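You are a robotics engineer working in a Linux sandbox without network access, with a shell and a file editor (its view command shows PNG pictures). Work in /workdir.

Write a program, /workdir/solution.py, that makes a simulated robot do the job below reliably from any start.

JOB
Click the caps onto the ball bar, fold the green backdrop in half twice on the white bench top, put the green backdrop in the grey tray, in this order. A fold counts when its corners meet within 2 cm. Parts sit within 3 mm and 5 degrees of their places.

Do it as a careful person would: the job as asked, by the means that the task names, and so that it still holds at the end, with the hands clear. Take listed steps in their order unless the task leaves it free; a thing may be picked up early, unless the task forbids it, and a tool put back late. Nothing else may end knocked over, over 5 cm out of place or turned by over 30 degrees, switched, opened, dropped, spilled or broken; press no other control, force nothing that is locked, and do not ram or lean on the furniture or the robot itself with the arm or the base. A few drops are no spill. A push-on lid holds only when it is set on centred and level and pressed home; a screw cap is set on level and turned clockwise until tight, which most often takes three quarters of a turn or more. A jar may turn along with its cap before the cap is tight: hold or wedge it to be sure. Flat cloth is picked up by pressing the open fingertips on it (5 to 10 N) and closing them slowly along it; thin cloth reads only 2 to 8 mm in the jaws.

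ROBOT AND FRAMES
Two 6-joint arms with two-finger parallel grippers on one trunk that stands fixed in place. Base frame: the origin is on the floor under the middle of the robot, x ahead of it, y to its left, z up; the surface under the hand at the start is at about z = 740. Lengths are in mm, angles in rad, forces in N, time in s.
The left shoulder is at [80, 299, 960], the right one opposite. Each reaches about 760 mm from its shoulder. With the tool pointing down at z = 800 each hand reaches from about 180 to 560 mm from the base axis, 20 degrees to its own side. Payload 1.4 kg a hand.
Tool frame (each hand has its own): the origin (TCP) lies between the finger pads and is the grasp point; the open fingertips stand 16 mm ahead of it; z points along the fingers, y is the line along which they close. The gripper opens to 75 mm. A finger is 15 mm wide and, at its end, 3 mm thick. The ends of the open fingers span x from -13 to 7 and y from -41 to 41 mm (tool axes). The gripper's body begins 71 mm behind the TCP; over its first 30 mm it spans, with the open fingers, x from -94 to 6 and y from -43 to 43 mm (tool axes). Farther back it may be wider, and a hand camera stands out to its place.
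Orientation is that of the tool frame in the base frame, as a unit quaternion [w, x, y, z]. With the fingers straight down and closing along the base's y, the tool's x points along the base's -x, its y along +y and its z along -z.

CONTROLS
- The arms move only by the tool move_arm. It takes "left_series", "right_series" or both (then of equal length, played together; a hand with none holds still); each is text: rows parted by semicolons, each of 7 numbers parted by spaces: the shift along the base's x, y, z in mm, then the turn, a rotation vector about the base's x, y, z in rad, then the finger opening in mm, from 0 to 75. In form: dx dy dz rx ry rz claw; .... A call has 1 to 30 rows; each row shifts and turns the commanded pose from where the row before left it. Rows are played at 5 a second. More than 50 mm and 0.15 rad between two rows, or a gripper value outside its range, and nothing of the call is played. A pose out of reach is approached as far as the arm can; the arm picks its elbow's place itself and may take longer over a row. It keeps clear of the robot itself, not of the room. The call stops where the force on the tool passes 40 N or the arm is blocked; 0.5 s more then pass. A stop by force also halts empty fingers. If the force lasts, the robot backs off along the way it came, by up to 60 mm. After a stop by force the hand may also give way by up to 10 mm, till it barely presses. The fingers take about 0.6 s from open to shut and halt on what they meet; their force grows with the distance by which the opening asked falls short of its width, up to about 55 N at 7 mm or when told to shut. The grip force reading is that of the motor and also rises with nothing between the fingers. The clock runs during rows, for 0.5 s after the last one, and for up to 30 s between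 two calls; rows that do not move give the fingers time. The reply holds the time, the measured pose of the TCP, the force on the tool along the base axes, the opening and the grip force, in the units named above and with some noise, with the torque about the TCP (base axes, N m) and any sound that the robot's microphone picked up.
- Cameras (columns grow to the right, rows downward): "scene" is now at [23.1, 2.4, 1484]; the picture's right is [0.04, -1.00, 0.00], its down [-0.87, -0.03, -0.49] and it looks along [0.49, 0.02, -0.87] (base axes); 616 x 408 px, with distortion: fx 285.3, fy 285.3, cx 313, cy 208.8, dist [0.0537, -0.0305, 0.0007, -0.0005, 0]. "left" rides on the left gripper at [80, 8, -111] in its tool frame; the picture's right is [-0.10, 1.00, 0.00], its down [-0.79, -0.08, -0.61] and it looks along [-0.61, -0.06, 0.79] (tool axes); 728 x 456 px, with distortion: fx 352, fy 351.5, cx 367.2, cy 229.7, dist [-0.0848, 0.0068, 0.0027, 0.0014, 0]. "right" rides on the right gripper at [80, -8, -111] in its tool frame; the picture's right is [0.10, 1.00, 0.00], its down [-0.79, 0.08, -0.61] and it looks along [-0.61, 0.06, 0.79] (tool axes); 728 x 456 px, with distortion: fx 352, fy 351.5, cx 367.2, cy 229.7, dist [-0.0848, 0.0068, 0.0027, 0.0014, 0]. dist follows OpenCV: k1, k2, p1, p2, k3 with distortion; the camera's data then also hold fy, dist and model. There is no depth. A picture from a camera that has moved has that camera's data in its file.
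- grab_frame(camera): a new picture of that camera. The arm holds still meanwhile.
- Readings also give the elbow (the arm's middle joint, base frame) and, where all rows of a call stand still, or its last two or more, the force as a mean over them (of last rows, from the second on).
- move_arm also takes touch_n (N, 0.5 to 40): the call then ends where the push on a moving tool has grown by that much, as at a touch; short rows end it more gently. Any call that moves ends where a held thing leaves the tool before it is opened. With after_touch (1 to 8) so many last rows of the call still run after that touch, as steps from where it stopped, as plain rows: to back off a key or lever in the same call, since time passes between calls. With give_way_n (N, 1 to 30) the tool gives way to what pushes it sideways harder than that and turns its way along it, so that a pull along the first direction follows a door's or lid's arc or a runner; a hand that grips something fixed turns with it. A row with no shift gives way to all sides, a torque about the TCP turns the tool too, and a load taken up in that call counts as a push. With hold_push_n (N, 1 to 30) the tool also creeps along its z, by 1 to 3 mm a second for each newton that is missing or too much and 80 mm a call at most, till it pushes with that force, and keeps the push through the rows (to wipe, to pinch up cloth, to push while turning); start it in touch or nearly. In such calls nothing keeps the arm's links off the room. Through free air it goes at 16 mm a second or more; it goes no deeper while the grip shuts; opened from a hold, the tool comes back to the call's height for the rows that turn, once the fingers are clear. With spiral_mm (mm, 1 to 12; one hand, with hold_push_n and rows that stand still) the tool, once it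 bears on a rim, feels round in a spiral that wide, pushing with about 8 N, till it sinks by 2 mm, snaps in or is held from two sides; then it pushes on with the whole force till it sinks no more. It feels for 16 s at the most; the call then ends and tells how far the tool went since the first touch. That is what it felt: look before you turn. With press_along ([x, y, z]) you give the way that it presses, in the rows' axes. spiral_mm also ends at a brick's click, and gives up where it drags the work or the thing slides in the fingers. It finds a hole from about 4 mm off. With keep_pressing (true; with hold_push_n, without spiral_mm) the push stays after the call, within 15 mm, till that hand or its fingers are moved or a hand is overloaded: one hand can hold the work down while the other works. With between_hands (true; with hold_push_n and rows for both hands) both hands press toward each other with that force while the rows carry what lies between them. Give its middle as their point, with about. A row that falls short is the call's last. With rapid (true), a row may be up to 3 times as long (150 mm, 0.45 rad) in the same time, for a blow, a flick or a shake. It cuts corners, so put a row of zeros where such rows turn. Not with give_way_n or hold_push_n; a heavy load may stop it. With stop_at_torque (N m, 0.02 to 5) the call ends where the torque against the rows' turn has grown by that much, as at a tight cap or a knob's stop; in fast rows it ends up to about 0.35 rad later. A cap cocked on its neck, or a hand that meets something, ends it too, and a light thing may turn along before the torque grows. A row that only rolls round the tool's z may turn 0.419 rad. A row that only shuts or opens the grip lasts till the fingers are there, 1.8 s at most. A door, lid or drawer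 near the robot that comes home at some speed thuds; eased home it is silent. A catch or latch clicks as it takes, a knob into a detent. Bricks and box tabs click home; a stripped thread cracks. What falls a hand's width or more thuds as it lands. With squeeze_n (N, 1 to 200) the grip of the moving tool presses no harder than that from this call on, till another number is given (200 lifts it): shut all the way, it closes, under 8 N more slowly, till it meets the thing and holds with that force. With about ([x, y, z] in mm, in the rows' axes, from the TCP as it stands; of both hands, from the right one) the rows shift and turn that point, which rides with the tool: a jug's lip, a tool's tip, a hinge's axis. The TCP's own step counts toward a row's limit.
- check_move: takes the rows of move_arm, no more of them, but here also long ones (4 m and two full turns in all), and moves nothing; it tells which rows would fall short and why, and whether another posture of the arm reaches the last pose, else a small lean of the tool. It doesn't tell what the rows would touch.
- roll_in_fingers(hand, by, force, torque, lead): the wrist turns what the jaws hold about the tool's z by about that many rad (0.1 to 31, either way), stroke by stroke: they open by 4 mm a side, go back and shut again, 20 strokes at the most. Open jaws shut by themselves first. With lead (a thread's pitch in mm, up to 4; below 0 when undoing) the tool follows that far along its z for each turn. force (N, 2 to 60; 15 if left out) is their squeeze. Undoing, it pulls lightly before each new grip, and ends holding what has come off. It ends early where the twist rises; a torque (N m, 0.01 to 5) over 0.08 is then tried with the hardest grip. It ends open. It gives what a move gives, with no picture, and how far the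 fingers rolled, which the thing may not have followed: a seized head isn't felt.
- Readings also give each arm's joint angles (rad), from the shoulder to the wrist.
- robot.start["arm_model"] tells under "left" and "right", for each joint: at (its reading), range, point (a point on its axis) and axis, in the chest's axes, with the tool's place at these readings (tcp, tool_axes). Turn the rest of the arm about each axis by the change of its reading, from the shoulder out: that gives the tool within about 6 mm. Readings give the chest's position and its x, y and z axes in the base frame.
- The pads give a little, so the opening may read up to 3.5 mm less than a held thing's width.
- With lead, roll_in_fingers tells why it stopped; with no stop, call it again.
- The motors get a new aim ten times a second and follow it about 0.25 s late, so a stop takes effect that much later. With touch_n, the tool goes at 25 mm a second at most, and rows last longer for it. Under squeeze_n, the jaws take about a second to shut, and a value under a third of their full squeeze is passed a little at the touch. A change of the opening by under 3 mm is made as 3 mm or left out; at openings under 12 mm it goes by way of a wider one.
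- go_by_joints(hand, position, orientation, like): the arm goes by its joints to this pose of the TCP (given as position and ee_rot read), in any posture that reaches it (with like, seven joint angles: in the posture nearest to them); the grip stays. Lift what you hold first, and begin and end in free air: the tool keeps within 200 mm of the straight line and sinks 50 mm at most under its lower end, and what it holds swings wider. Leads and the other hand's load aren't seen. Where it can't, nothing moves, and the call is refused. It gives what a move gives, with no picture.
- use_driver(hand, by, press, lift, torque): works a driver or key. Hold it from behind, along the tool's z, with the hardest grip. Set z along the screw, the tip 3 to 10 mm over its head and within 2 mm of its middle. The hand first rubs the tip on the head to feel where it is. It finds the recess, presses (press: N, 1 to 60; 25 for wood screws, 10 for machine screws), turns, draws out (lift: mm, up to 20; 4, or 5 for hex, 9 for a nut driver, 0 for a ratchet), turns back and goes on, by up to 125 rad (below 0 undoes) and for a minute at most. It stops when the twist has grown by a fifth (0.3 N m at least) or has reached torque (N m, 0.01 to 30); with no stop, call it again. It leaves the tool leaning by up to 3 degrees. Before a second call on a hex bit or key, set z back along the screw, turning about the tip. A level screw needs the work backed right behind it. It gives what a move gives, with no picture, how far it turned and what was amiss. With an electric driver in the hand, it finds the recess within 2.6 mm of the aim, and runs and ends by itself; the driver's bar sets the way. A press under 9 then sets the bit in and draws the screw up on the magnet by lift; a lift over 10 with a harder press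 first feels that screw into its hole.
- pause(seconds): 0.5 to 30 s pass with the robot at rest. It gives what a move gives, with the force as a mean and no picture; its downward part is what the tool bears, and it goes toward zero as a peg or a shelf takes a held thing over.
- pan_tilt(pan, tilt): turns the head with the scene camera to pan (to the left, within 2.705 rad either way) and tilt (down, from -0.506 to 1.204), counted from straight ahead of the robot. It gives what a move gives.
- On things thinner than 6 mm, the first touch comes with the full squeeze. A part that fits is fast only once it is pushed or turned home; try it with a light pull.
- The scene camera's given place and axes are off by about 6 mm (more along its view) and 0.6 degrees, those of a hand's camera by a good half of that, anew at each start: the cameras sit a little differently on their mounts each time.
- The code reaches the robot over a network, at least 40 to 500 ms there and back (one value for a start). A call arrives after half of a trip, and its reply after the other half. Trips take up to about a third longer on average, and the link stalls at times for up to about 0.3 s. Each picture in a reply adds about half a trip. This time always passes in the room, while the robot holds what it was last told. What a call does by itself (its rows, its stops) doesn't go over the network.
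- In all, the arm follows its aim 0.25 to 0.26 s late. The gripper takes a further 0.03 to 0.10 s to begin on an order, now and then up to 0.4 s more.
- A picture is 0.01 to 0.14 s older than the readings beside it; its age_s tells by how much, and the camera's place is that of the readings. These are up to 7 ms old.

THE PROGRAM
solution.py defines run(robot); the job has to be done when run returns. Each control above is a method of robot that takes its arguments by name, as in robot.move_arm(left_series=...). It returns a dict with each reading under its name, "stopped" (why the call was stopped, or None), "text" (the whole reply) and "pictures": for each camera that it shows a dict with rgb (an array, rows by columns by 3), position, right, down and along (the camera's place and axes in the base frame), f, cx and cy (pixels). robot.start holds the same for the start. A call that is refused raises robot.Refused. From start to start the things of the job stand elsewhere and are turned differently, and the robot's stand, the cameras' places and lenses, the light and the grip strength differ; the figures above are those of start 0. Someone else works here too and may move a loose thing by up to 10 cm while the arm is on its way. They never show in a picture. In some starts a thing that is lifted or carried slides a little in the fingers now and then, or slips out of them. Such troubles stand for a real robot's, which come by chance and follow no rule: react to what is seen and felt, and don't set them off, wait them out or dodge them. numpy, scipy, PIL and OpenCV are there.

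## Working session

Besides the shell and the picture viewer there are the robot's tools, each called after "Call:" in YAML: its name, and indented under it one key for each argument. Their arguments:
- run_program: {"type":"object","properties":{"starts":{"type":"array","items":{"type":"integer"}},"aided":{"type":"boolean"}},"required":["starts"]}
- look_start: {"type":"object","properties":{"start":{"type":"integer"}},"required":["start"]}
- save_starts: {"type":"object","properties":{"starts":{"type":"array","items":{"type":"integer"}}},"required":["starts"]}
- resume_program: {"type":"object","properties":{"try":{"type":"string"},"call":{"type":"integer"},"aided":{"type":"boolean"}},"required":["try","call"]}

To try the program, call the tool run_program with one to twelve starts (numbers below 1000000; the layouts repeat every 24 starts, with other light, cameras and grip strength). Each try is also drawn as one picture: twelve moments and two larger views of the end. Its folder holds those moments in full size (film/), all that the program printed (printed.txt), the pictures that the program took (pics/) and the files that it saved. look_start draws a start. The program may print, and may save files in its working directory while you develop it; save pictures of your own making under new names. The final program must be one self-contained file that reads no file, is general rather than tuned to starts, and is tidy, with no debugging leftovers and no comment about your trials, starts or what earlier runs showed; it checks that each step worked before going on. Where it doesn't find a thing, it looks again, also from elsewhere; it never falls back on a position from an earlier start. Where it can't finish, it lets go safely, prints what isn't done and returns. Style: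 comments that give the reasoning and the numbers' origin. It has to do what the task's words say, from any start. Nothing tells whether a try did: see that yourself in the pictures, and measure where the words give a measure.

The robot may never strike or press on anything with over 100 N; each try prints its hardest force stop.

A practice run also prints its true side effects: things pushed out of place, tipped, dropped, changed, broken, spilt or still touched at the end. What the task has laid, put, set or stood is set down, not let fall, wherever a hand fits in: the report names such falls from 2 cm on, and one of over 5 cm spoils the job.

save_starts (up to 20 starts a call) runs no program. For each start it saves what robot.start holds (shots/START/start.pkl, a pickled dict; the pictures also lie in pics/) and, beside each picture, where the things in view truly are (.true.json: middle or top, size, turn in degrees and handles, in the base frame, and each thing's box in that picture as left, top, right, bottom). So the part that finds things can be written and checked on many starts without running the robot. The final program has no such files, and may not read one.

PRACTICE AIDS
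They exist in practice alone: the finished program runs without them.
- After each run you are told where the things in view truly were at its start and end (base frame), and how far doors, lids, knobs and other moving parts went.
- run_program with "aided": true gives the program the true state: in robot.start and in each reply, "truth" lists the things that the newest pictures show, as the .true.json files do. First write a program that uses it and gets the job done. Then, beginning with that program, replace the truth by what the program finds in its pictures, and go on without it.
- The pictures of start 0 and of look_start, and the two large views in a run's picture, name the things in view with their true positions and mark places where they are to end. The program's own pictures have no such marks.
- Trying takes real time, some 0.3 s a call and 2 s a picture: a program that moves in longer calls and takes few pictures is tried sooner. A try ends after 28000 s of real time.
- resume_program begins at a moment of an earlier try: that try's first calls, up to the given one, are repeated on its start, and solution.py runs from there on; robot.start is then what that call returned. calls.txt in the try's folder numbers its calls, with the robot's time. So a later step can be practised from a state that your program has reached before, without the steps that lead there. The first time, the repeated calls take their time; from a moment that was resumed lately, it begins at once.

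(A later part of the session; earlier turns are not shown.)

```bash
cd /workdir && cat src/b_zroom.py && cat src/c_motion.py
```

```text
# --------------------------------------------------------------------------------------
# Clearances
# --------------------------------------------------------------------------------------

ARM_BALLS = 15  # how many of body_balls belong to the arm's links


def hand_balls(hand, opening):
    """Rows (x, y, z, radius), in tool axes, of points and balls that outline a gripper."""
    balls = [[x, s * (opening / 2 + depth), z, 0] for s in (1, -1) for z, back, thickness in FINGER_SECTIONS
             for x in np.linspace(7, back, int((7 - back) / 16) + 2) for depth in ({thickness, 1} if z < 0 else {thickness})]
    balls += [[x, y, z, 0] for x in (6, -27, -60, -94) for y in (-45, -22, 0, 22, 45) for z in (-64, -100)]
    s = SIDE[hand]
    balls += [[87, 9 * s, -120, 18], [55, 5 * s, -121, 7], [25, 3 * s, -121, 7]]  # the camera on its stalk
    return np.array(balls + [[-44, 0, -125, 32], [-44, 0, -166, 38]], float)


def body_balls(hand, pose, opening):
    """Centres and radii of the gripper's balls, then the arm's, for one pose or many."""
    position, axes = pose
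    local = hand_balls(hand, opening)
    q = inverse(hand, position, axes)[0][..., None, :]
    # In the arm's upright plane, a point is the complex number (outward + i * upward).
    upper = 1j * np.exp(-1j * q[..., 1])
    fore = upper * np.exp(-1j * q[..., 2])
    elbow = 20 + UPPER_ARM * upper
    plane = np.concatenate([20 + UPPER_ARM * upper * np.linspace(0.2, 0.8, 5), elbow + fore * [25j, 40 + 45j],
                            elbow + fore * (np.linspace(40, FOREARM[0], 7) + 1j * FOREARM[2]),
                            elbow + fore * (FOREARM[0] + 1j * FOREARM[2] + 40 * np.exp(-1j * q[..., 3]))], -1)
    azimuth = -SIDE[hand] * q[..., 0]
    links = arm_root(hand) + np.stack([plane.real * np.cos(azimuth), plane.real * np.sin(azimuth), plane.imag], -1)
    centres = position[..., None, :] + local[:, :3] @ np.swapaxes(axes, -1, -2)
    return np.concatenate([centres, links], -2), np.r_[local[:, 3], [45] * 5, 68, 68, [42] * 7, 38]


def gap_between(first, second):
    """The least distance between two sets of balls."""
    apart = np.linalg.norm(first[0][..., :, None, :] - second[0][..., None, :, :], axis=-1)
    return (apart - first[1][:, None] - second[1]).min((-1, -2))


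def box_distance(points, low, high):
    out = np.maximum(np.asarray(low) - points, points - np.asarray(high))
    return np.minimum(out.max(-1), 0) + np.linalg.norm(np.maximum(out, 0), axis=-1)


def cylinder_distance(points, centre, axis, radius, length):
    along = (points - centre) @ axis
    across = np.sqrt(np.maximum(((points - centre) ** 2).sum(-1) - along ** 2, 0)) - radius
    along = np.abs(along) - length / 2
    return np.minimum(np.maximum(across, along), 0) + np.hypot(np.maximum(across, 0), np.maximum(along, 0))


# The room as measured in pictures, in the bar's frame (along it, across it, height).
BENCH_LOW, BENCH_HIGH = np.array([-180.0, -780]), np.array([410.0, 225])  # the part used for the job
RACK_CORNER = (-280.0, 190.0)
TRAY_HALF, TRAY_RIM = np.array([145.0, 125.0]), BENCH_Z + 25
# The robot's own platform, widened by the 10 mm that its motion planner keeps off it.
PLATFORM_LOW, PLATFORM_HIGH = (-500, -455, 784), (175, 455, 903)


class Room:
    """What the arms have to keep clear of."""

    def __init__(self, calibration):
        self.calibration = calibration
        self.frame = None  # the bar's pose as first found; the furniture is placed by it
        self.caps = []  # the loose ones, as (centre, axis toward the open end)
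        self.capped = set()
        self.tray = None  # (x, y, heading)

    def inside_bench(self, points):
        """How far points are inside the bench top's outline."""
        local = in_frame(self.frame, points)[..., :2]
        return np.minimum(local - BENCH_LOW, BENCH_HIGH - local).min(-1)

    def seat(self, ball):
        return from_frame(self.calibration.bar, [BALL_SPOTS[ball], 0, SEATED_Z])

    def distance(self, points, cap=None, ball=None):
        """From each point to the nearest thing on or behind the bench, but for one cap or ball."""
        local, slab = in_frame(self.frame, points), np.array([BAR_LENGTH / 2, BAR_WIDTH / 2, BAR_TOP])
        found = [BENCH_HIGH[0] - local[..., 0],  # the wall behind the bench
                 box_distance(in_frame(self.calibration.bar, points), -slab, slab)]
        found += [cylinder_distance(points, self.seat(k), UP, CAP_RADIUS, CAP_LENGTH) if k in self.capped else
                  cylinder_distance(points, self.seat(k) - 5 * UP, UP, COLLAR_RADIUS, CAP_LENGTH)
                  for k in range(4) if k != ball]
        found += [cylinder_distance(points, *other, CAP_RADIUS, CAP_LENGTH) for other in self.caps if other is not cap]
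        return np.min(found, 0)

    def clearance(self, hand, pose, opening, **spared):
        """How far the arm is from touching anything. The fingertips may go down to the bench.

        The farther a part is behind the fingertips, the less surely it is placed, so it is
        counted up to 6 mm larger.
        """
        centres, radii = body_balls(hand, pose, opening)
        radii = radii + 6 * np.clip(np.r_[(-hand_balls(hand, opening)[:, 2] - 10) / 60, np.ones(ARM_BALLS)], 0, 1)
        tips = np.r_[hand_balls(hand, opening)[:, 2] > 0, np.zeros(ARM_BALLS, bool)]
        height = centres[..., 2] - BENCH_Z
        gap = np.minimum(self.distance(centres, **spared), np.where(tips & (height > 1.5), height + 10, height)) - radii
        gripper = centres[..., :-ARM_BALLS, :]
        own = np.minimum(box_distance(gripper, PLATFORM_LOW, PLATFORM_HIGH),
                         cylinder_distance(gripper, arm_root(hand), UP, 66, 220)) - radii[:-ARM_BALLS]
        # The elbow may have to pass the rack closely. Its outline includes a margin, so a mm counts as four.
        rack = box_distance(in_frame(self.frame, centres), (-2000, RACK_CORNER[1], 0), (RACK_CORNER[0], 2000, 2000)) - radii
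        return np.minimum(np.minimum(gap, 4 * rack).min(-1), own.min(-1))

    def ease(self, hand, pose, opening, **spared):
        """For many poses, the least of: clearance, reach left over, and joint travel left (100 to a rad)."""
        q, spare = self.calibration.motor_angles(hand, pose)
        rating = np.minimum(spare, 100 * np.minimum(q - JOINT_LOW, JOINT_HIGH - q).min(-1))
        some = rating > 0
        rating[some] = np.minimum(rating[some], self.clearance(hand, (pose[0][some], pose[1][some]), opening, **spared))
        return rating


# --------------------------------------------------------------------------------------
# Motion
# --------------------------------------------------------------------------------------

STIFFNESS = np.array([80, 80, 80, 10, 10, 10]) * 1000.0  # N mm/rad, from pressing on the bench
ROW_SHIFT, ROW_TURN = 48.0, 0.145  # just inside move_arm's limits for a row
OPEN = 75.0
TURN_WEIGHT = 70.0  # mm of miss that a turn of 1 rad counts as
HEAD_TURNS = [(0.15, 1.03), (0.5, 0.95), (-0.2, 0.95)]  # (pan, tilt); the first shows all of the job
# Raised high and pointing ahead, an arm hides nothing on the bench from the scene camera.
HOME = {hand: (np.array([400.0, 290 * s, 1150]), tool_axes(lean=50 * DEG)) for hand, s in SIDE.items()}


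class Stopped(Exception):
    """A move was cut short by force, or fell short of its pose."""


def as_text(rows):
    return "; ".join(" ".join(f"{v:.5f}" for v in row) for row in rows)


class Arm:
    """One arm's readings, and what it was last told."""

    def __init__(self, hand, calibration, reply):
        self.hand, self.calibration = hand, calibration
        self.read(reply)
        self.goal = self.q  # the motor angles wanted
        self.lead = np.zeros(6)  # the command's lead over them
        self.told = forward(hand, self.q)  # move_arm's rows count from this pose
        self.adrift = False  # True while `told` is only a guess
        self.opening = OPEN

    def read(self, reply):
        self.q = np.delete(np.array(reply[self.hand + "_joint angles"], float), 2)
        self.width = float(reply[self.hand + "_grip_width"])
        self.force = np.array(reply[self.hand + "_wrist_force"], float)

    @property
    def band(self):
        """How far short of its command each joint stops, as measured in slow sweeps.

        Every command leads the wanted angle by that much. At the shoulder and the elbow,
        the friction grows with the lever of the hand's weight.
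        """
        points, _, (tip, _) = arm_chain(self.hand, self.goal)
        shoulder, elbow = np.linalg.norm(((points[4] + tip) / 2 - points[1:3])[:, :2], axis=1)
        return np.array([0.4, 0.25 + 0.0032 * shoulder, 0.35 + 0.0022 * elbow, 1.2, 1.05, 0.72]) * DEG

    @property
    def pull(self):
        """For each joint, from -1 to 1, which way its motor pulls."""
        return np.clip((self.goal + self.lead - self.q) / (0.5 * self.band), -1, 1)

    @property
    def pose(self):
        """Where the tool truly is."""
        return self.calibration.tool_pose(self.hand, self.q, self.pull)

    @property
    def target(self):
        """Where the tool is meant to be."""
        return self.calibration.tool_pose(self.hand, self.goal, np.clip(self.lead / self.band, -1, 1))

    def angles(self, pose):
        return self.calibration.motor_angles(self.hand, pose)[0]

    def give(self, force):
        """How far the commands must lead the joints for the tool to push with this force."""
        points, axes, (tip, _) = arm_chain(self.hand, self.goal)
        return np.cross(axes, tip - points) @ force / STIFFNESS

    def rows_to(self, command, opening):
        """The rows that take the commanded pose to these joint angles."""
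        pose = forward(self.hand, command)
        shift, spin = pose[0] - self.told[0], turn_between(self.told[1], pose[1])
        self.told, self.opening = pose, opening
        return np.r_[shift, spin, opening]

    def step_to(self, q, opening, extra=0.0):
        """The row for one step of a path; `extra` is added to the command, to push."""
        band = self.band
        self.lead = np.clip(self.lead + 8 * (q - self.goal), -band, band)
        self.goal = q
        return self.rows_to(q + self.lead + extra, opening)


class Rig:
    """Moves the arms in true coordinates and takes calibrated pictures."""

    def __init__(self, robot):
        self.robot = robot
        self.calibration = Calibration()
        self.room = Room(self.calibration)
        self.arms = {hand: Arm(hand, self.calibration, robot.start) for hand in SIDE}
        self.reply = robot.start
        self.clicks = 0
        self.head = None

    def note(self, reply):
        self.reply = reply
        self.clicks += "snap" in reply["text"] or "click" in reply["text"]
        for arm in self.arms.values():
            arm.read(reply)
        return reply

    def play(self, rows, **options):
        """Plays {hand: rows} together, splitting rows that are too long for move_arm."""
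        count = max(len(series) for series in rows.values())
        table = np.array([list(series) + [np.r_[np.zeros(6), series[-1][6]]] * (count - len(series))
                          for series in rows.values()])
        size = np.maximum(np.linalg.norm(table[..., :3], axis=2) / ROW_SHIFT,
                          np.linalg.norm(table[..., 3:6], axis=2) / ROW_TURN)
        parts = np.maximum(np.ceil(size.max(0)), 1).astype(int)
        table[..., :6] /= parts[:, None]
        table = np.repeat(table, parts, axis=1)
        for first in range(0, table.shape[1], 30):
            series = {hand + "_series": as_text(part[first:first + 30]) for hand, part in zip(rows, table)}
            self.note(self.robot.move_arm(**series, **options))
            if self.reply["stopped"] or "out of reach" in self.reply["text"]:
                # The robot has changed the commanded pose to about where the arm got to.
                for arm in (self.arms[hand] for hand in rows):
                    arm.lead = arm.lead * ("now the measured one" not in self.reply["text"])
                    arm.goal, arm.told, arm.adrift = arm.q, forward(arm.hand, arm.q + arm.lead), True
                raise Stopped(self.reply["stopped"] or "a pose was out of reach")

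    def anchor(self, hand):
        """Makes the commanded pose known again; go_by_joints is the one absolute command."""
        arm = self.arms[hand]
        if arm.adrift:
            position, axes = forward(hand, arm.q)
            try:
                reply = self.robot.go_by_joints(
                    hand=hand, position=position.tolist(), like=np.insert(arm.q, 2, 0).tolist(),
                    orientation=np.roll(Rotation.from_matrix(axes).as_quat(), 1).tolist())
            except self.robot.Refused:
                return
            arm.goal, arm.lead, arm.told, arm.adrift = arm.q, np.zeros(6), (position, axes), bool(reply["stopped"])
            self.note(reply)

    def follow(self, paths, opening=None, **options):
        """Follows {hand: motor angles for each row}."""
        self.play({hand: [self.arms[hand].step_to(q, self.arms[hand].opening if opening is None else opening)
                          for q in path] for hand, path in paths.items()}, **options)

    def line_path(self, hand, poses, step, start=None):
        """Motor angles along straight lines through these poses, `step` mm to a row."""
        arm, path = self.arms[hand], []
        here = arm.target if start is None else start
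        for pose in poses:
            size = max(np.linalg.norm(pose[0] - here[0]), 300 * np.linalg.norm(turn_between(here[1], pose[1])))
            count = int(size / step) + 1
            path += [arm.angles(blend(here, pose, (k + 1) / count)) for k in range(count)]
            here = pose
        return path

    def line(self, hand, *poses, step=25.0, opening=None, **options):
        path = self.line_path(hand, poses, step)
        self.follow({hand: path + path[-1:]}, opening, **options)

    def joint_path(self, start, end):
        count = int(np.max(np.abs(end - start) / [0.07, 0.08, 0.08, 0.1, 0.12, 0.12])) + 1
        return list(np.linspace(start, end, count + 1)[1:])

    def swing(self, goals, opening=None):
        """Moves in joint space to {hand: motor angles}."""
        for hand in goals:
            self.anchor(hand)
        self.follow({hand: self.joint_path(self.arms[hand].goal, q) + [q] for hand, q in goals.items()}, opening)

    def path_clearance(self, hand, path, opening, held=None, **spared):
        """For each step of a path, the clearance from the room and the other arm; `held` is a cap's centre in tool axes."""
        poses = [self.calibration.tool_pose(hand, q, 0.0) for q in path]
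        poses = np.array([p for p, _ in poses]), np.array([r for _, r in poses])
        other = self.arms["left" if hand == "right" else "right"]
        gap = np.minimum(self.room.clearance(hand, poses, opening, **spared),
                         gap_between(body_balls(hand, poses, opening), body_balls(other.hand, other.pose, other.width)) - 30)
        if held is not None:
            centres = poses[0] + poses[1] @ held
            gap = np.minimum(gap, np.minimum(self.room.distance(centres, **spared), centres[:, 2] - BENCH_Z) - 32)
        return gap

    def allows(self, hand, path):
        """Whether the robot's own planner would follow the path all the way."""
        here, rows = self.arms[hand].told, []
        for k in np.unique(np.linspace(0, len(path) - 1, 30).astype(int)):
            pose = forward(hand, path[k])
            rows.append(np.r_[pose[0] - here[0], turn_between(here[1], pose[1]), self.arms[hand].opening])
            here = pose
        try:
            text = self.robot.check_move(**{hand + "_series": as_text(rows)})["text"]
            if "fall short" in text: P("  CHECK", path[-1], [l[:300] for l in text.splitlines() if "short" in l])  #DEV
            return "fall short" not in text
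        except self.robot.Refused:
            return True  # too long to be checked in one go

    def paths_to(self, hand, pose):
        """Ways to a pose in joint space: direct ones first, then higher ones, then roundabout ones."""
        arm = self.arms[hand]
        start, end, inward = arm.target, arm.angles(pose), np.array([0.2, 0, 0, 0, 0, 0])
        for detour in ("none", "inward", "home"):
            for rise, fall in ((0, 0), (0, 40), (40, 0), (40, 40), (90, 90), (150, 150)):
                a, b = (np.clip(arm.angles(shifted(p, h * UP)), JOINT_LOW + 0.03, JOINT_HIGH - 0.03)
                        for p, h in ((start, rise), (pose, fall)))
                between = {"none": [], "inward": [a + inward, b + inward], "home": [arm.angles(HOME[hand])]}[detour]
                knots = [arm.goal, a, *between, b, end]
                yield [q for c, d in zip(knots, knots[1:]) if np.abs(d - c).max() > 0.02 for q in self.joint_path(c, d)] + [end]

    def travel(self, hand, pose, opening=None, held=None):
        """Takes the first way to a pose that keeps 20 mm clear, or as clear as its ends are; else the clearest."""
        self.anchor(hand)
        arm = self.arms[hand]
        width = max(arm.width, opening or 0)
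        ends = self.path_clearance(hand, [arm.goal, arm.angles(pose)], width, held).min() - 2
        tight = []
        for path in self.paths_to(hand, pose):
            gap = self.path_clearance(hand, path, width, held).min()
            if gap < min(20, ends):
                tight.append((gap, path))
            elif self.allows(hand, path):
                return self.follow({hand: path}, opening)
        P("  TIGHT", ends, [round(g) for g, _ in tight], arm.goal, arm.angles(pose))  #DEV
        for gap, path in sorted(tight, key=lambda way: -way[0]):
            if gap > 2 and self.allows(hand, path):
                return self.follow({hand: path}, opening)
        raise Stopped("there is no clear way")

    def back_off(self, hand):
        """Lifts a hand clear of whatever stopped it, as far as there is room."""
        arm = self.arms[hand]
        for _ in range(2):
            try:
                self.anchor(hand)
                pose = shifted(arm.target, 30 * UP)
                before, after = (self.room.ease(hand, (p[0][None], p[1][None]), arm.width)[0] for p in (arm.target, pose))
                if before < 20 and after > min(before, 2):
                    self.line(hand, pose)
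            except Stopped:
                continue

    def go_home(self, *hands):
        for hand in hands:
            if np.linalg.norm(self.arms[hand].target[0] - HOME[hand][0]) > 40:
                self.travel(hand, HOME[hand])

    def settle(self, hand, pose=None, within=1.2, tries=14):
        """Trims the joints' commands until the tool is at the pose. Gives the miss in mm.

        A joint that is set moving stops again some 0.2 degrees off by chance, so each try
        moves only the set of joints that promises to leave the smallest miss.
        """
        arm = self.arms[hand]
        pose = arm.target if pose is None else pose
        urge = np.zeros(6)  # extra lead for joints that did not budge
        for attempt in range(tries + 1):
            now = arm.pose
            miss = np.r_[pose[0] - now[0], TURN_WEIGHT * turn_between(now[1], pose[1])]
            if np.linalg.norm(miss) < within + 0.2 * attempt or attempt == tries:
                return np.linalg.norm(miss)
            points, axes, (tip, _) = arm_chain(hand, arm.q)
            effect = np.c_[np.cross(axes, tip - points), TURN_WEIGHT * axes].T
            choices = [(chosen, np.linalg.lstsq(effect * chosen, miss, rcond=None)[0]) for chosen in grid(*[(0, 1)] * 6)[1:]]
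            chosen, step = min(choices, key=lambda c: np.sum((miss - effect @ c[1]) ** 2) + np.sum((0.15 * DEG * effect * c[0]) ** 2))
            before, held, way = arm.q, arm.goal + arm.lead - arm.q, np.sign(step)
            lead = way * np.maximum(held * way, 0.8 * arm.band) + urge * (held * way > 0) * way
            # The joints left alone get some slack, or they might jump on later.
            slack = np.clip(held, -0.6 * arm.band, 0.6 * arm.band)
            arm.goal, arm.lead = arm.q + step, np.clip(np.where(chosen, lead, slack), -2 * arm.band, 2 * arm.band)
            self.play({hand: [arm.rows_to(arm.goal + arm.lead, arm.opening), np.r_[np.zeros(6), arm.opening]]})
            urge = 0.1 * arm.band * (chosen * (np.abs(arm.q - before) < 0.04 * DEG))
            self.misses = getattr(self, "misses", []) + [np.linalg.norm(miss)]  #DEV

    def grip(self, openings, rows=3, **options):
        for hand, opening in openings.items():
            self.arms[hand].opening = opening
        self.play({hand: [np.r_[np.zeros(6), opening]] * rows for hand, opening in openings.items()}, **options)

    def turn_head(self, pan, tilt):
        if self.head != (pan, tilt):
            self.head = pan, tilt
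            self.note(self.robot.pan_tilt(pan=pan, tilt=tilt))

    def as_view(self, camera, picture):
        view = View(camera, picture)
        if camera in SIDE:
            arm = self.arms[camera]
            offset, facing = nominal_mount(camera)
            axes = view.read_pose[1] @ facing.T  # the camera's data have more digits than the readings
            view.q, view.pull = inverse(camera, view.read_pose[0] - axes @ offset, axes)[0], arm.pull
            view.hidden = view.cover(gripper_parts(arm.width), self.calibration.mount[camera], 4)
        view.pose = self.calibration.camera_pose(view)
        return view

    def look(self, camera):
        reply = self.robot.grab_frame(camera=camera)
        self.clicks += "snap" in reply["text"] or "click" in reply["text"]
        view = self.as_view(camera, reply["pictures"][camera])
        view.truth = reply.get("truth")  #DEV
        self.views = getattr(self, "views", []) + [(view, set(self.room.capped))]  #DEV
        return view


# --------------------------------------------------------------------------------------
# Looking round
# --------------------------------------------------------------------------------------

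def viewpoints(rig, hand, target, ranges):
    """Comfortable poses from which a hand's camera sees a point past its fingers, and the camera's places."""
    turns = grid(np.arange(-120, 121, 20), np.arange(-30, 61, 15), (-30, 0, 30)) * DEG
    axes = np.array([tool_axes(*row) for row in turns])[:, None]
    sights = np.array([reach * unit([-0.36, across, 1]) for reach in ranges for across in (-0.35, 0, 0.35)])
    eyes = (target - (axes @ sights[..., None])[..., 0]).reshape(-1, 3)
    axes = np.repeat(axes, len(sights), 1).reshape(-1, 3, 3)
    positions = eyes - axes @ rig.calibration.mount[hand][0]
    good = (rig.room.ease(hand, (positions, axes), OPEN) > 14) & (positions[:, 2] > BENCH_Z + 100)
    return (positions[good], axes[good]), eyes[good]


def track_bar(rig, view, unsure=()):
    """Learns from the bar in a view. If it is not where it was, finds it anew. True if it was seen."""
    calibration, capped = rig.calibration, rig.room.capped
    if calibration.see_bar(view, capped, unsure):
        return True
    found = find_bar(view)
    if found is None:
        return False
    state, cov = calibration.x.copy(), calibration.cov.copy()
    calibration.set_landmark("bar", found, [12, 12, 3 * DEG])
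    if calibration.see_bar(view, capped, unsure):
        return True
    calibration.x, calibration.cov = state, cov
    return False


def calibrate(rig, hand, target, learn, count, ranges, turns=np.inf):
    """Pictures a landmark from postures as unlike each other as can be; `learn` takes each view."""
    (positions, axes), _ = viewpoints(rig, hand, target, ranges)
    angles = rig.arms[hand].angles((positions, axes))
    novelty = np.where(np.abs(angles - JOINT_MIDDLE).max(1) < turns, 9 - np.linalg.norm(angles - JOINT_MIDDLE, axis=1), 0)
    used = 0
    for _ in range(2 * count):
        if used == count or not novelty.any():
            break
        k = novelty.argmax()
        novelty = np.minimum(novelty, np.linalg.norm(angles - angles[k], axis=1))
        try:
            rig.travel(hand, (positions[k], axes[k]), OPEN)
        except Stopped:
            rig.anchor(hand)
            continue
        used += bool(learn(rig.look(hand)))
    if used < count / 2:
        raise Failure(f"the {hand} arm could not be calibrated")


def get_bearings(rig):
    """Fits the hand cameras' mounts, finds the bar and calibrates the left arm on it."""
    calibration = rig.calibration
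    for hand in SIDE:
        calibration.mount[hand] = fit_mount(View(hand, rig.robot.start["pictures"][hand]))[0]
    rig.swing({hand: rig.arms[hand].angles(HOME[hand]) for hand in SIDE})  # straight up, into free air
    for pan, tilt in HEAD_TURNS:
        rig.turn_head(pan, tilt)
        view = rig.look("scene")
        found = find_bar(view)
        if found is not None:
            calibration.set_landmark("bar", found, [15, 15, 3 * DEG])
            if calibration.see_bar(view):
                break
    else:
        raise Failure("the ball bar was not found")
    rig.room.frame = calibration.bar.copy()
    calibrate(rig, "left", raised(calibration.bar, BAR_TOP), lambda view: track_bar(rig, view), 7, (290, 360), 1.3)
    rig.room.frame = calibration.bar.copy()
```

```bash
cd /workdir && cat src/d_caps.py
```

```text
# --------------------------------------------------------------------------------------
# The caps. They lie on their sides and must go onto the balls open end down, so the hand
# takes each one leaning some 45 degrees along it, and sets it on leaning the other way.
# A cap that lies wrong for that is first laid down somewhere better.
# --------------------------------------------------------------------------------------

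CAP_HAND = "left"
CAP_OPENING = 58.0  # 10 mm free on either side of a cap
CAP_WIDTHS = (32.0, 39.5)  # what the jaws read with a cap in them
OVER_BALL = 58.0  # the cap's rim is then 14 mm above the ball
# A grip is a cap's centre and axis in tool axes. It is made from the angle between the
# cap's axis and the fingers, how far behind the cap's middle the pads take it, and how
# far toward the fingertips.
GRIP_ROWS = grid(np.arange(-180, 180, 5) * DEG, (-16, 0, 8, 16), (1, 5, 10))
GRIP_AXES = np.c_[np.sin(GRIP_ROWS[:, 0]), 0 * GRIP_ROWS[:, 0], np.cos(GRIP_ROWS[:, 0])]
GRIP_CENTRES = np.c_[0 * GRIP_ROWS[:, :2], GRIP_ROWS[:, 2]] + GRIP_ROWS[:, 1:2] * GRIP_AXES
GRIP_COST = 0.08 * np.abs(GRIP_ROWS[:, 1] - 4) + 0.2 * GRIP_ROWS[:, 2]  # deep and central grips hold best
UPRIGHT_SPINS = np.arange(0, 360, 7.5) * DEG
LYING_SPINS = np.r_[-20:21:5, 160:201:5] * DEG  # 0 and 180 degrees have the jaws level


def grips(rows):
    return GRIP_CENTRES[rows], GRIP_AXES[rows]


def holding_poses(grip, place):
    """Tool poses that put a cap, in this grip or these grips, at a place; one for each spin about its axis."""
    (held_centre, held_axis), (centre, axis) = grip, place
    upright = abs(axis[2]) > 0.7
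    spins = (UPRIGHT_SPINS if upright else LYING_SPINS)[:, None]
    level_jaws = unit(np.cross(level(0) if upright else UP, axis))
    jaws = np.cos(spins) * level_jaws + np.sin(spins) * np.cross(axis, level_jaws)
    outer = np.stack([np.cross(jaws, axis), jaws, 0 * jaws + axis], -1)
    across = unit(np.cross([0, 1.0, 0], held_axis))
    inner = np.stack([across, np.cross(held_axis, across), held_axis], -2)
    axes = outer @ inner[..., None, :, :]
    return centre - (axes @ held_centre[..., None, :, None])[..., 0], axes


def holding_pose(grip, place, spin):
    positions, axes = holding_poses(grip, place)
    return positions[spin], axes[spin]


def way_out(axes):
    """The most upward direction in which the open jaws slide off a cap."""
    jaws = axes[..., 1]
    return unit(UP - jaws * jaws[..., 2:])


def rate_holding(room, grip, place, **spared):
    """Rates holding_poses by their ease there and 60 mm above; 12 mm is as good as any more."""
    position, axes = holding_poses(grip, place)
    rating = np.minimum(room.ease(CAP_HAND, (position, axes), CAP_OPENING, **spared), 12)
    some = rating > 0
    above = position[some] + 60 * way_out(axes[some]), axes[some]
    rating[some] = np.minimum(rating[some], room.ease(CAP_HAND, above, CAP_OPENING, **spared))
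    # Of equals, level jaws close without rolling the cap, and a wrist near its middle is stiffest.
    twist = np.abs(inverse(CAP_HAND, position, axes)[0][..., 4:] - JOINT_MIDDLE[4:]).max(-1)
    return rating - 2 * np.abs(axes[..., 2, 1]) - 0.3 * twist


def rate_balls(room, grip):
    """{free ball: ratings for setting a cap on it in this grip}

    The hand passes over the near balls on its way to the far ones, so those are served first.
    """
    free = [k for k in (3, 2, 1, 0) if k not in room.capped]
    return {k: np.minimum(rate_holding(room, grip, (room.seat(k), -UP), ball=k), most) for k, most in zip(free, (12, 7, 6.8, 6.6))}


def rate_grips_for_balls(room):
    """For each grip, how well it suits the best free ball. The pads must hold the cap's upper half."""
    rating = np.full(len(GRIP_ROWS), -9.0)
    rows = (np.abs(GRIP_ROWS[:, 0]) < 66 * DEG) & (GRIP_ROWS[:, 1] >= 0)
    rating[rows] = np.max([r.max(1) for r in rate_balls(room, grips(rows)).values()], 0)
    return rating


def perched_on(room, cap):
    """The free ball that a cap rests on, if any."""
    return next((k for k in range(4) if np.linalg.norm((cap[0] - room.seat(k))[:2]) < 12), None)


def find_perched(view, room, ball):
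    """A cap that rests on a ball, as high as the rim lets it or lower; None if there is none."""
    cap, contrast = match_cap(view, [(room.seat(ball) + h * UP, -UP) for h in range(0, 40, 4)], 3)
    return cap if contrast > 0.55 else None


def survey_caps(rig):
    """Lists the loose caps from the scene camera, turning the head if some are missing."""
    room = rig.room
    rig.go_home(*SIDE)
    for pan, tilt in HEAD_TURNS:
        rig.turn_head(pan, tilt)
        view = rig.look("scene")
        track_bar(rig, view)
        room.caps = [cap for cap in (find_perched(view, room, k) for k in range(4) if k not in room.capped) if cap]
        known = room.caps + [(room.seat(k), UP) for k in room.capped]
        view.hidden = view.cover([cap_body(*cap) for cap in known], grow=2)
        left = view.red & ~view.hidden
        while left.any():
            _, labels, stats, middles = cv2.connectedComponentsWithStats(left.astype(np.uint8))
            k = 1 + stats[1:, cv2.CC_STAT_AREA].argmax()
            if stats[k, cv2.CC_STAT_AREA] < 20:  # the farthest caps cover about 100 px
                break
            near = view.on_plane(middles[k], LYING_Z)
            cap = find_cap(view, near, 36) if room.inside_bench(near) > -5 else None
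            found = labels == k if cap is None else view.cover([cap_body(*cap)], grow=2)
            if cap is not None:
                room.caps.append(cap)
                view.hidden |= found
            left &= ~(found if (left & found).any() else labels == k)
        if len(room.caps) + len(room.capped) >= 4:
            return


def cap_view(rig):
    """A picture from the hand that also refreshes the calibration, with seated caps masked out."""
    room = rig.room
    view = rig.look(CAP_HAND)
    rig.calibration.see_bar(view, room.capped, [k for k in (perched_on(room, cap) for cap in room.caps) if k is not None])
    view.pose = rig.calibration.camera_pose(view)  # what counts is the cap's place as the arm reckons it
    return view


def find_again(view, room, cap, reach):
    """The same cap in a new view, with its open end kept; None if it has gone."""
    ball = perched_on(room, cap)
    seen = find_cap(view, cap[0], reach) if ball is None else find_perched(view, room, ball)
    if seen is None:
        return None
    if ball is not None:
        return fit_cap(view, seen, np.eye(6)[:5], [3, 3, 5, 0.15, 0.15])[0]
    return seen[0], seen[1] * (1 if seen[1] @ cap[1] >= 0 else -1)


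def inspect_cap(rig, cap):
    """Looks at a cap's end from close by. Gives the cap with its axis toward the open end, or None."""
    room, arm = rig.room, rig.arms[CAP_HAND]
    (positions, axes), eyes = viewpoints(rig, CAP_HAND, cap[0], (220, 300))
    sights = eyes - cap[0]
    free = np.min([room.distance(cap[0] + t * unit(sights), cap=cap, ball=perched_on(room, cap)) for t in (30, 50, 75)], 0)
    merit = np.minimum(np.abs(unit(sights) @ cap[1]), 0.72) - np.linalg.norm(sights, axis=1) / 2000 - (free < 18) \
        - 0.05 * np.linalg.norm(arm.angles((positions, axes)) - JOINT_MIDDLE, axis=1)
    vote, seen = 0.0, None
    for _ in range(3):
        k = merit.argmax()
        merit -= np.linalg.norm(eyes - eyes[k], axis=1) < 80  # a second look is from elsewhere
        rig.travel(CAP_HAND, (positions[k], axes[k]), CAP_OPENING)
        view = cap_view(rig)
        again = find_again(view, room, seen or cap, 30)
        if again is None:
            continue
        seen = again
        outward, squareness, brightness = end_brightness(view, seen)
        # Seen at 0.45 or more squarely, closed ends measure over 0.9 and open ones under 0.8.
        vote += (outward @ seen[1]) * np.clip(0.85 - brightness, -0.12, 0.2) * np.clip(squareness - 0.25, 0, 0.3) / 0.3
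        P("  inspect", seen, view.cap_fit if hasattr(view, "cap_fit") else 0, squareness, brightness, vote)  #DEV
        if abs(vote) > 0.08:
            break
    return seen and (seen[0], seen[1] * (1 if vote >= 0 else -1))


def holds_cap(rig):
    arm = rig.arms[CAP_HAND]
    return arm.opening == 0 and CAP_WIDTHS[0] < arm.width < CAP_WIDTHS[1]


def choose_grip(room, cap):
    """The grip and spin in which to take a cap, if possible straight to a ball, and their rating."""
    picks = rate_holding(room, (GRIP_CENTRES, GRIP_AXES), cap, cap=cap, ball=perched_on(room, cap))
    direct = np.minimum(picks.max(1), rate_grips_for_balls(room))
    # For laying the cap down again, fingers square to it leave the most choice.
    rating = direct if direct.max() > 4.5 else picks.max(1) - 2 * np.abs(GRIP_AXES[:, 2])
    row = (rating - GRIP_COST).argmax()
    P("  take", GRIP_ROWS[row] / [DEG, 1, 1], "direct", direct.max(), "pick", picks[row].max(), picks.max())  #DEV
    return grips(row), picks[row].argmax(), picks[row].max()


def take_cap(rig, cap):
    """Picks a cap up. Gives the grip, or None."""
    room, arm = rig.room, rig.arms[CAP_HAND]
    grip, spin, rating = choose_grip(room, cap)
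    if rating < 4.5 and (roll_cap(rig, cap) or rating < 1):
        return None
    pose = holding_pose(grip, cap, spin)
    out = way_out(pose[1])
    rig.travel(CAP_HAND, shifted(pose, 60 * out), CAP_OPENING)
    rig.line(CAP_HAND, shifted(pose, 45 * out), step=8)
    seen = find_again(cap_view(rig), room, cap, 15)
    P("  above", seen and seen[0] - cap[0], seen and seen[1] @ cap[1])  #DEV
    if seen is None or np.linalg.norm(seen[0] - cap[0]) > 14 or seen[1] @ cap[1] < np.cos(12 * DEG):
        return None
    pose = holding_pose(grip, seen, spin)
    for height in (30, 6):
        rig.line(CAP_HAND, shifted(pose, height * out), step=6)
        rig.settle(CAP_HAND, shifted(pose, height * out), within=2.5)
    rig.line(CAP_HAND, pose, step=3)
    capst(rig, "  at")  #DEV
    rig.grip({CAP_HAND: 0}, rows=1)
    if not holds_cap(rig):
        rig.grip({CAP_HAND: CAP_OPENING}, rows=1)
    else:
        room.caps = [other for other in room.caps if other is not cap]
    rig.line(CAP_HAND, shifted(arm.target, 12 * out), shifted(pose, 60 * out), step=10)
    return grip if holds_cap(rig) else None


def plan_roll(room, cap):
    """A stroke of the shut fingers that rolls a cap to where it is easier to take: its first pose and its shift."""
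    centre, axis = cap
    outward = level(heading(centre - arm_root(CAP_HAND)))
    across = unit(np.cross(UP, axis)) if abs(axis[2]) < 0.7 else outward

    def gain(way):
        later = centre + 40 * way, axis
        if room.inside_bench(centre + 80 * way) < 25 or room.distance(later[0], cap=cap) < 28:
            return -np.inf
        return rate_holding(room, (GRIP_CENTRES, GRIP_AXES), later, cap=cap).max() - 2 * way @ outward

    way = max((across, -across), key=gain)
    # The fingertips start behind the cap and as far below its crest as the reach allows.
    behind, along, height = grid(np.arange(6, 35, 4), (-12, 0, 12), np.arange(20, 37, 2)).T
    tips = raised(centre, BENCH_Z) - behind[:, None] * way + along[:, None] * axis + height[:, None] * UP
    turns = grid(heading(outward) + np.array([-10, 0, 10]) * DEG, np.arange(30, 71, 4) * DEG, np.arange(-90, 91, 30) * DEG)
    axes = np.array([tool_axes(yaw, lean) @ turn_about(2, roll) for yaw, lean, roll in turns])
    corners = axes @ np.array([[-7, -3, 16], [-7, 3, 16], [7, -3, 16], [7, 3, 16.0]]).T
    lowest = corners[np.arange(len(axes)), :, corners[:, 2].argmin(1)]
    positions, axes = (tips[:, None] - lowest).reshape(-1, 3), np.tile(axes, (len(tips), 1, 1))
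    ease = room.ease(CAP_HAND, (positions, axes), 0)
    for shift in (30 * way, 60 * way):
        some = ease > 0
        ease[some] = np.minimum(ease[some], room.ease(CAP_HAND, (positions[some] + shift, axes[some]), 0, cap=cap))
    merit = np.where(ease > 1, np.minimum(ease, 4) - np.repeat(0.7 * height + 0.15 * np.abs(along), len(turns)), -np.inf)
    k = merit.argmax()
    P("  roll", way, gain(way), gain(-way), ease[k], behind[k // len(turns)], along[k // len(turns)], height[k // len(turns)], turns[k % len(turns)] / DEG)  #DEV
    return ((positions[k], axes[k]), 60 * way) if np.isfinite(merit[k] + gain(way)) else None


def roll_cap(rig, cap):
    """Rolls a cap that is hard to reach. False if there is no way to."""
    stroke = plan_roll(rig.room, cap)
    if stroke is None:
        return False
    pose, shift = stroke
    rig.travel(CAP_HAND, shifted(pose, 45 * UP), 0)
    rig.line(CAP_HAND, shifted(pose, 20 * UP), step=5)
    rig.settle(CAP_HAND, shifted(pose, 20 * UP), within=2.5, tries=5)
    rig.line(CAP_HAND, pose, step=3)
    capst(rig, "  hook")  #DEV
    rig.look(CAP_HAND)  #DEV
    rig.line(CAP_HAND, shifted(pose, shift), step=3)  # slowly, or the cap would run on
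    rig.look(CAP_HAND)  #DEV
    capst(rig, "  rolled")  #DEV
    rig.line(CAP_HAND, shifted(pose, shift + 50 * UP), step=10)
    return True


def see_grip(rig, view, grip):
    """The grip as a picture shows it. Between the pads, a cap can slide two ways and turn one."""
    position, axes = rig.calibration.tool_pose(CAP_HAND, view.q, view.pull)
    ways = [np.r_[axes[:, 0], 0, 0, 0], np.r_[axes[:, 1], 0, 0, 0], np.r_[axes[:, 2], 0, 0, 0], np.r_[0, 0, 0, axes[:, 1]]]
    (centre, axis), share = fit_cap(view, (position + axes @ grip[0], axes @ grip[1]), ways, [4, 0.7, 4, 4 * DEG])
    outward, squareness, brightness = end_brightness(view, (centre, axis))
    seen = (centre - position) @ axes, axis @ axes
    P("  grip", seen[0] - grip[0], (np.arctan2(seen[1][0], seen[1][2]) - np.arctan2(grip[1][0], grip[1][2])) / DEG, share, squareness, brightness)  #DEV
    if share < 0.35:
        return grip
    if squareness > 0.7 and brightness < 0.7:  # plainly the open end
        return seen[0], outward @ axes
    return seen


def choose_resting_place(room, grip, near):
    """Where to lay the held cap, and with which spin, so that it can be taken straight to a ball.

    Failing that, it goes where it can be gripped squarely, since that grip can turn it any way.
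    """
    plain = (GRIP_ROWS[:, 1] > 0) & (GRIP_ROWS[:, 2] == 1)
    worth = np.where(np.abs(GRIP_AXES[:, 2]) < 0.01, 4, rate_grips_for_balls(room) * (np.abs(GRIP_AXES[:, 0]) > 0.6))
    rows = plain & (worth > 3)
    spots = from_frame(room.frame, grid(np.arange(-120, 200, 40), (150, 115, 80, -100, -150), [LYING_Z + 3]))
    spots = spots[room.distance(spots) > 48]
    on_cloth = in_frame(room.frame, spots)[:, 1] < 0  # a last resort: the fingers may ruck it
    best = (0, None, None)
    for k in np.argsort(np.linalg.norm(spots - near, axis=1) + 1000 * on_cloth):
        if best[0] > (3.9 if on_cloth[k] else min(8, worth.max() - 1)):
            break
        for angle in np.arange(0, 360, 22.5) * DEG:
            place = spots[k], level(angle)
            rating = rate_holding(room, grip, place)
            if rating.max() > best[0]:
                onward = np.minimum(rate_holding(room, grips(rows), (spots[k] - 3 * UP, place[1])).max(1), worth[rows])
                merit = min(rating.max(), max(onward.max(), 1))
                best = max(best, (merit, place, rating.argmax()), key=lambda choice: choice[0])
    P("  lay", best)  #DEV
    return best[1:]


def lay_cap_down(rig, grip):
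    room, arm = rig.room, rig.arms[CAP_HAND]
    place, spin = choose_resting_place(room, grip, arm.pose[0])
    if place is None:
        raise Failure("there is no room to lay a cap down")
    pose = holding_pose(grip, place, spin)
    out = way_out(pose[1])
    rig.travel(CAP_HAND, shifted(pose, 60 * out), held=grip[0])
    rig.line(CAP_HAND, shifted(pose, 20 * out), shifted(pose, -5 * out), step=6)
    rig.grip({CAP_HAND: CAP_OPENING}, rows=1)
    capst(rig, "  laid")  #DEV
    rig.line(CAP_HAND, shifted(pose, 60 * out), step=8)
    room.caps.append(place)


def press_home(rig, pose):
    """Lowers the held cap over a ball and pushes ever harder until it clicks. True if it is home."""
    arm, clicks = rig.arms[CAP_HAND], rig.clicks
    try:
        rig.line(CAP_HAND, shifted(pose, 22 * UP), step=4)
        capst(rig, "  half")  #DEV
        if arm.pose[0][2] > pose[0][2] + 36:  # the rim stands on the ball
            return False
        rig.line(CAP_HAND, pose, step=4)
        for force in (8, 14, 19, 24, 29, 34):  # caps click at about 15 N
            rig.play({CAP_HAND: [arm.step_to(arm.goal, 0, arm.give(-force * UP))] + [np.zeros(7)] * 2})
            if rig.clicks > clicks or arm.pose[0][2] < pose[0][2] - 14:
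                break
        rig.play({CAP_HAND: [arm.step_to(arm.goal, 0, arm.give(-share * force * UP)) for share in (0.6, 0.3, 0)]})
        capst(rig, "  F%d" % force)  #DEV
    except Stopped:
        pass  # that ends the push too; what counts is the click
    return rig.clicks > clicks


def click_cap(rig, grip, ball, spin):
    """Sets the held cap on a ball. If it will not click, it is lifted off again."""
    room = rig.room
    pose = holding_pose(grip, (room.seat(ball), -UP), spin)
    rig.travel(CAP_HAND, shifted(pose, (OVER_BALL + 10) * UP), held=grip[0])
    for _ in range(3):
        view = rig.look(CAP_HAND)
        seen = track_bar(rig, view)
        view.pose = rig.calibration.camera_pose(view)
        grip = see_grip(rig, view, grip)
        before, pose = pose, holding_pose(grip, (room.seat(ball), -UP), spin)
        P("  over", ball, seen, getattr(view, "bar_fit", 0), pose[0] - before[0])  #DEV
        if np.linalg.norm(pose[0] - before[0]) > 25 or rate_balls(room, grip)[ball][spin] < 0 or not holds_cap(rig):
            return grip  # the bar or the cap has moved: plan again
        rig.line(CAP_HAND, shifted(pose, OVER_BALL * UP), step=6)
        rig.settle(CAP_HAND, shifted(pose, OVER_BALL * UP), within=1.8)
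        capst(rig, "  over")  #DEV
        clicked = press_home(rig, pose)
        rig.calibration.loosen("bar", [2, 2, 1 * DEG])
        if clicked:  # the bar is loose, and would come up with the cap
            room.capped.add(ball)
            rig.grip({CAP_HAND: CAP_OPENING}, rows=1)
        rig.line(CAP_HAND, shifted(pose, (OVER_BALL + 10) * UP), step=8)
        rig.anchor(CAP_HAND)
        if clicked:
            return None
    lay_cap_down(rig, grip)


def click_caps(rig):
    room, grip, tried, stops = rig.room, None, [], 0
    for _ in range(40):
        if stops > 6:
            break
        try:
            if holds_cap(rig):
                grip = see_grip(rig, cap_view(rig), grip)
                ratings = rate_balls(room, grip)
                ball = max(ratings, key=lambda k: ratings[k].max())
                if ratings[ball].max() > 2:
                    grip = click_cap(rig, grip, ball, ratings[ball].argmax())
                else:
                    lay_cap_down(rig, grip)
                continue
            survey_caps(rig)
            P("survey", rig.reply["time"], room.capped, [c[0].round().tolist() for c in room.caps], rig.calibration.bar)  #DEV
            if len(room.capped) == 4:
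                return
            if not room.caps:
                raise Failure("a cap is missing")
            # Near caps first, as they are in the way of the far ones; those that gave trouble last.
            cap = min(room.caps, key=lambda c: np.linalg.norm(c[0] - arm_root(CAP_HAND))
                      + 200 * sum(np.linalg.norm(c[0] - spot) < 20 for spot in tried))
            tried.append(cap[0])
            seen = inspect_cap(rig, cap)
            if seen is not None:
                room.caps = [seen if other is cap else other for other in room.caps]
                grip = take_cap(rig, seen)
        except Stopped as stop:
            P("STOPPED", stop)  #DEV
            stops += 1
            rig.back_off(CAP_HAND)
    raise Failure("not all caps would click on")
```

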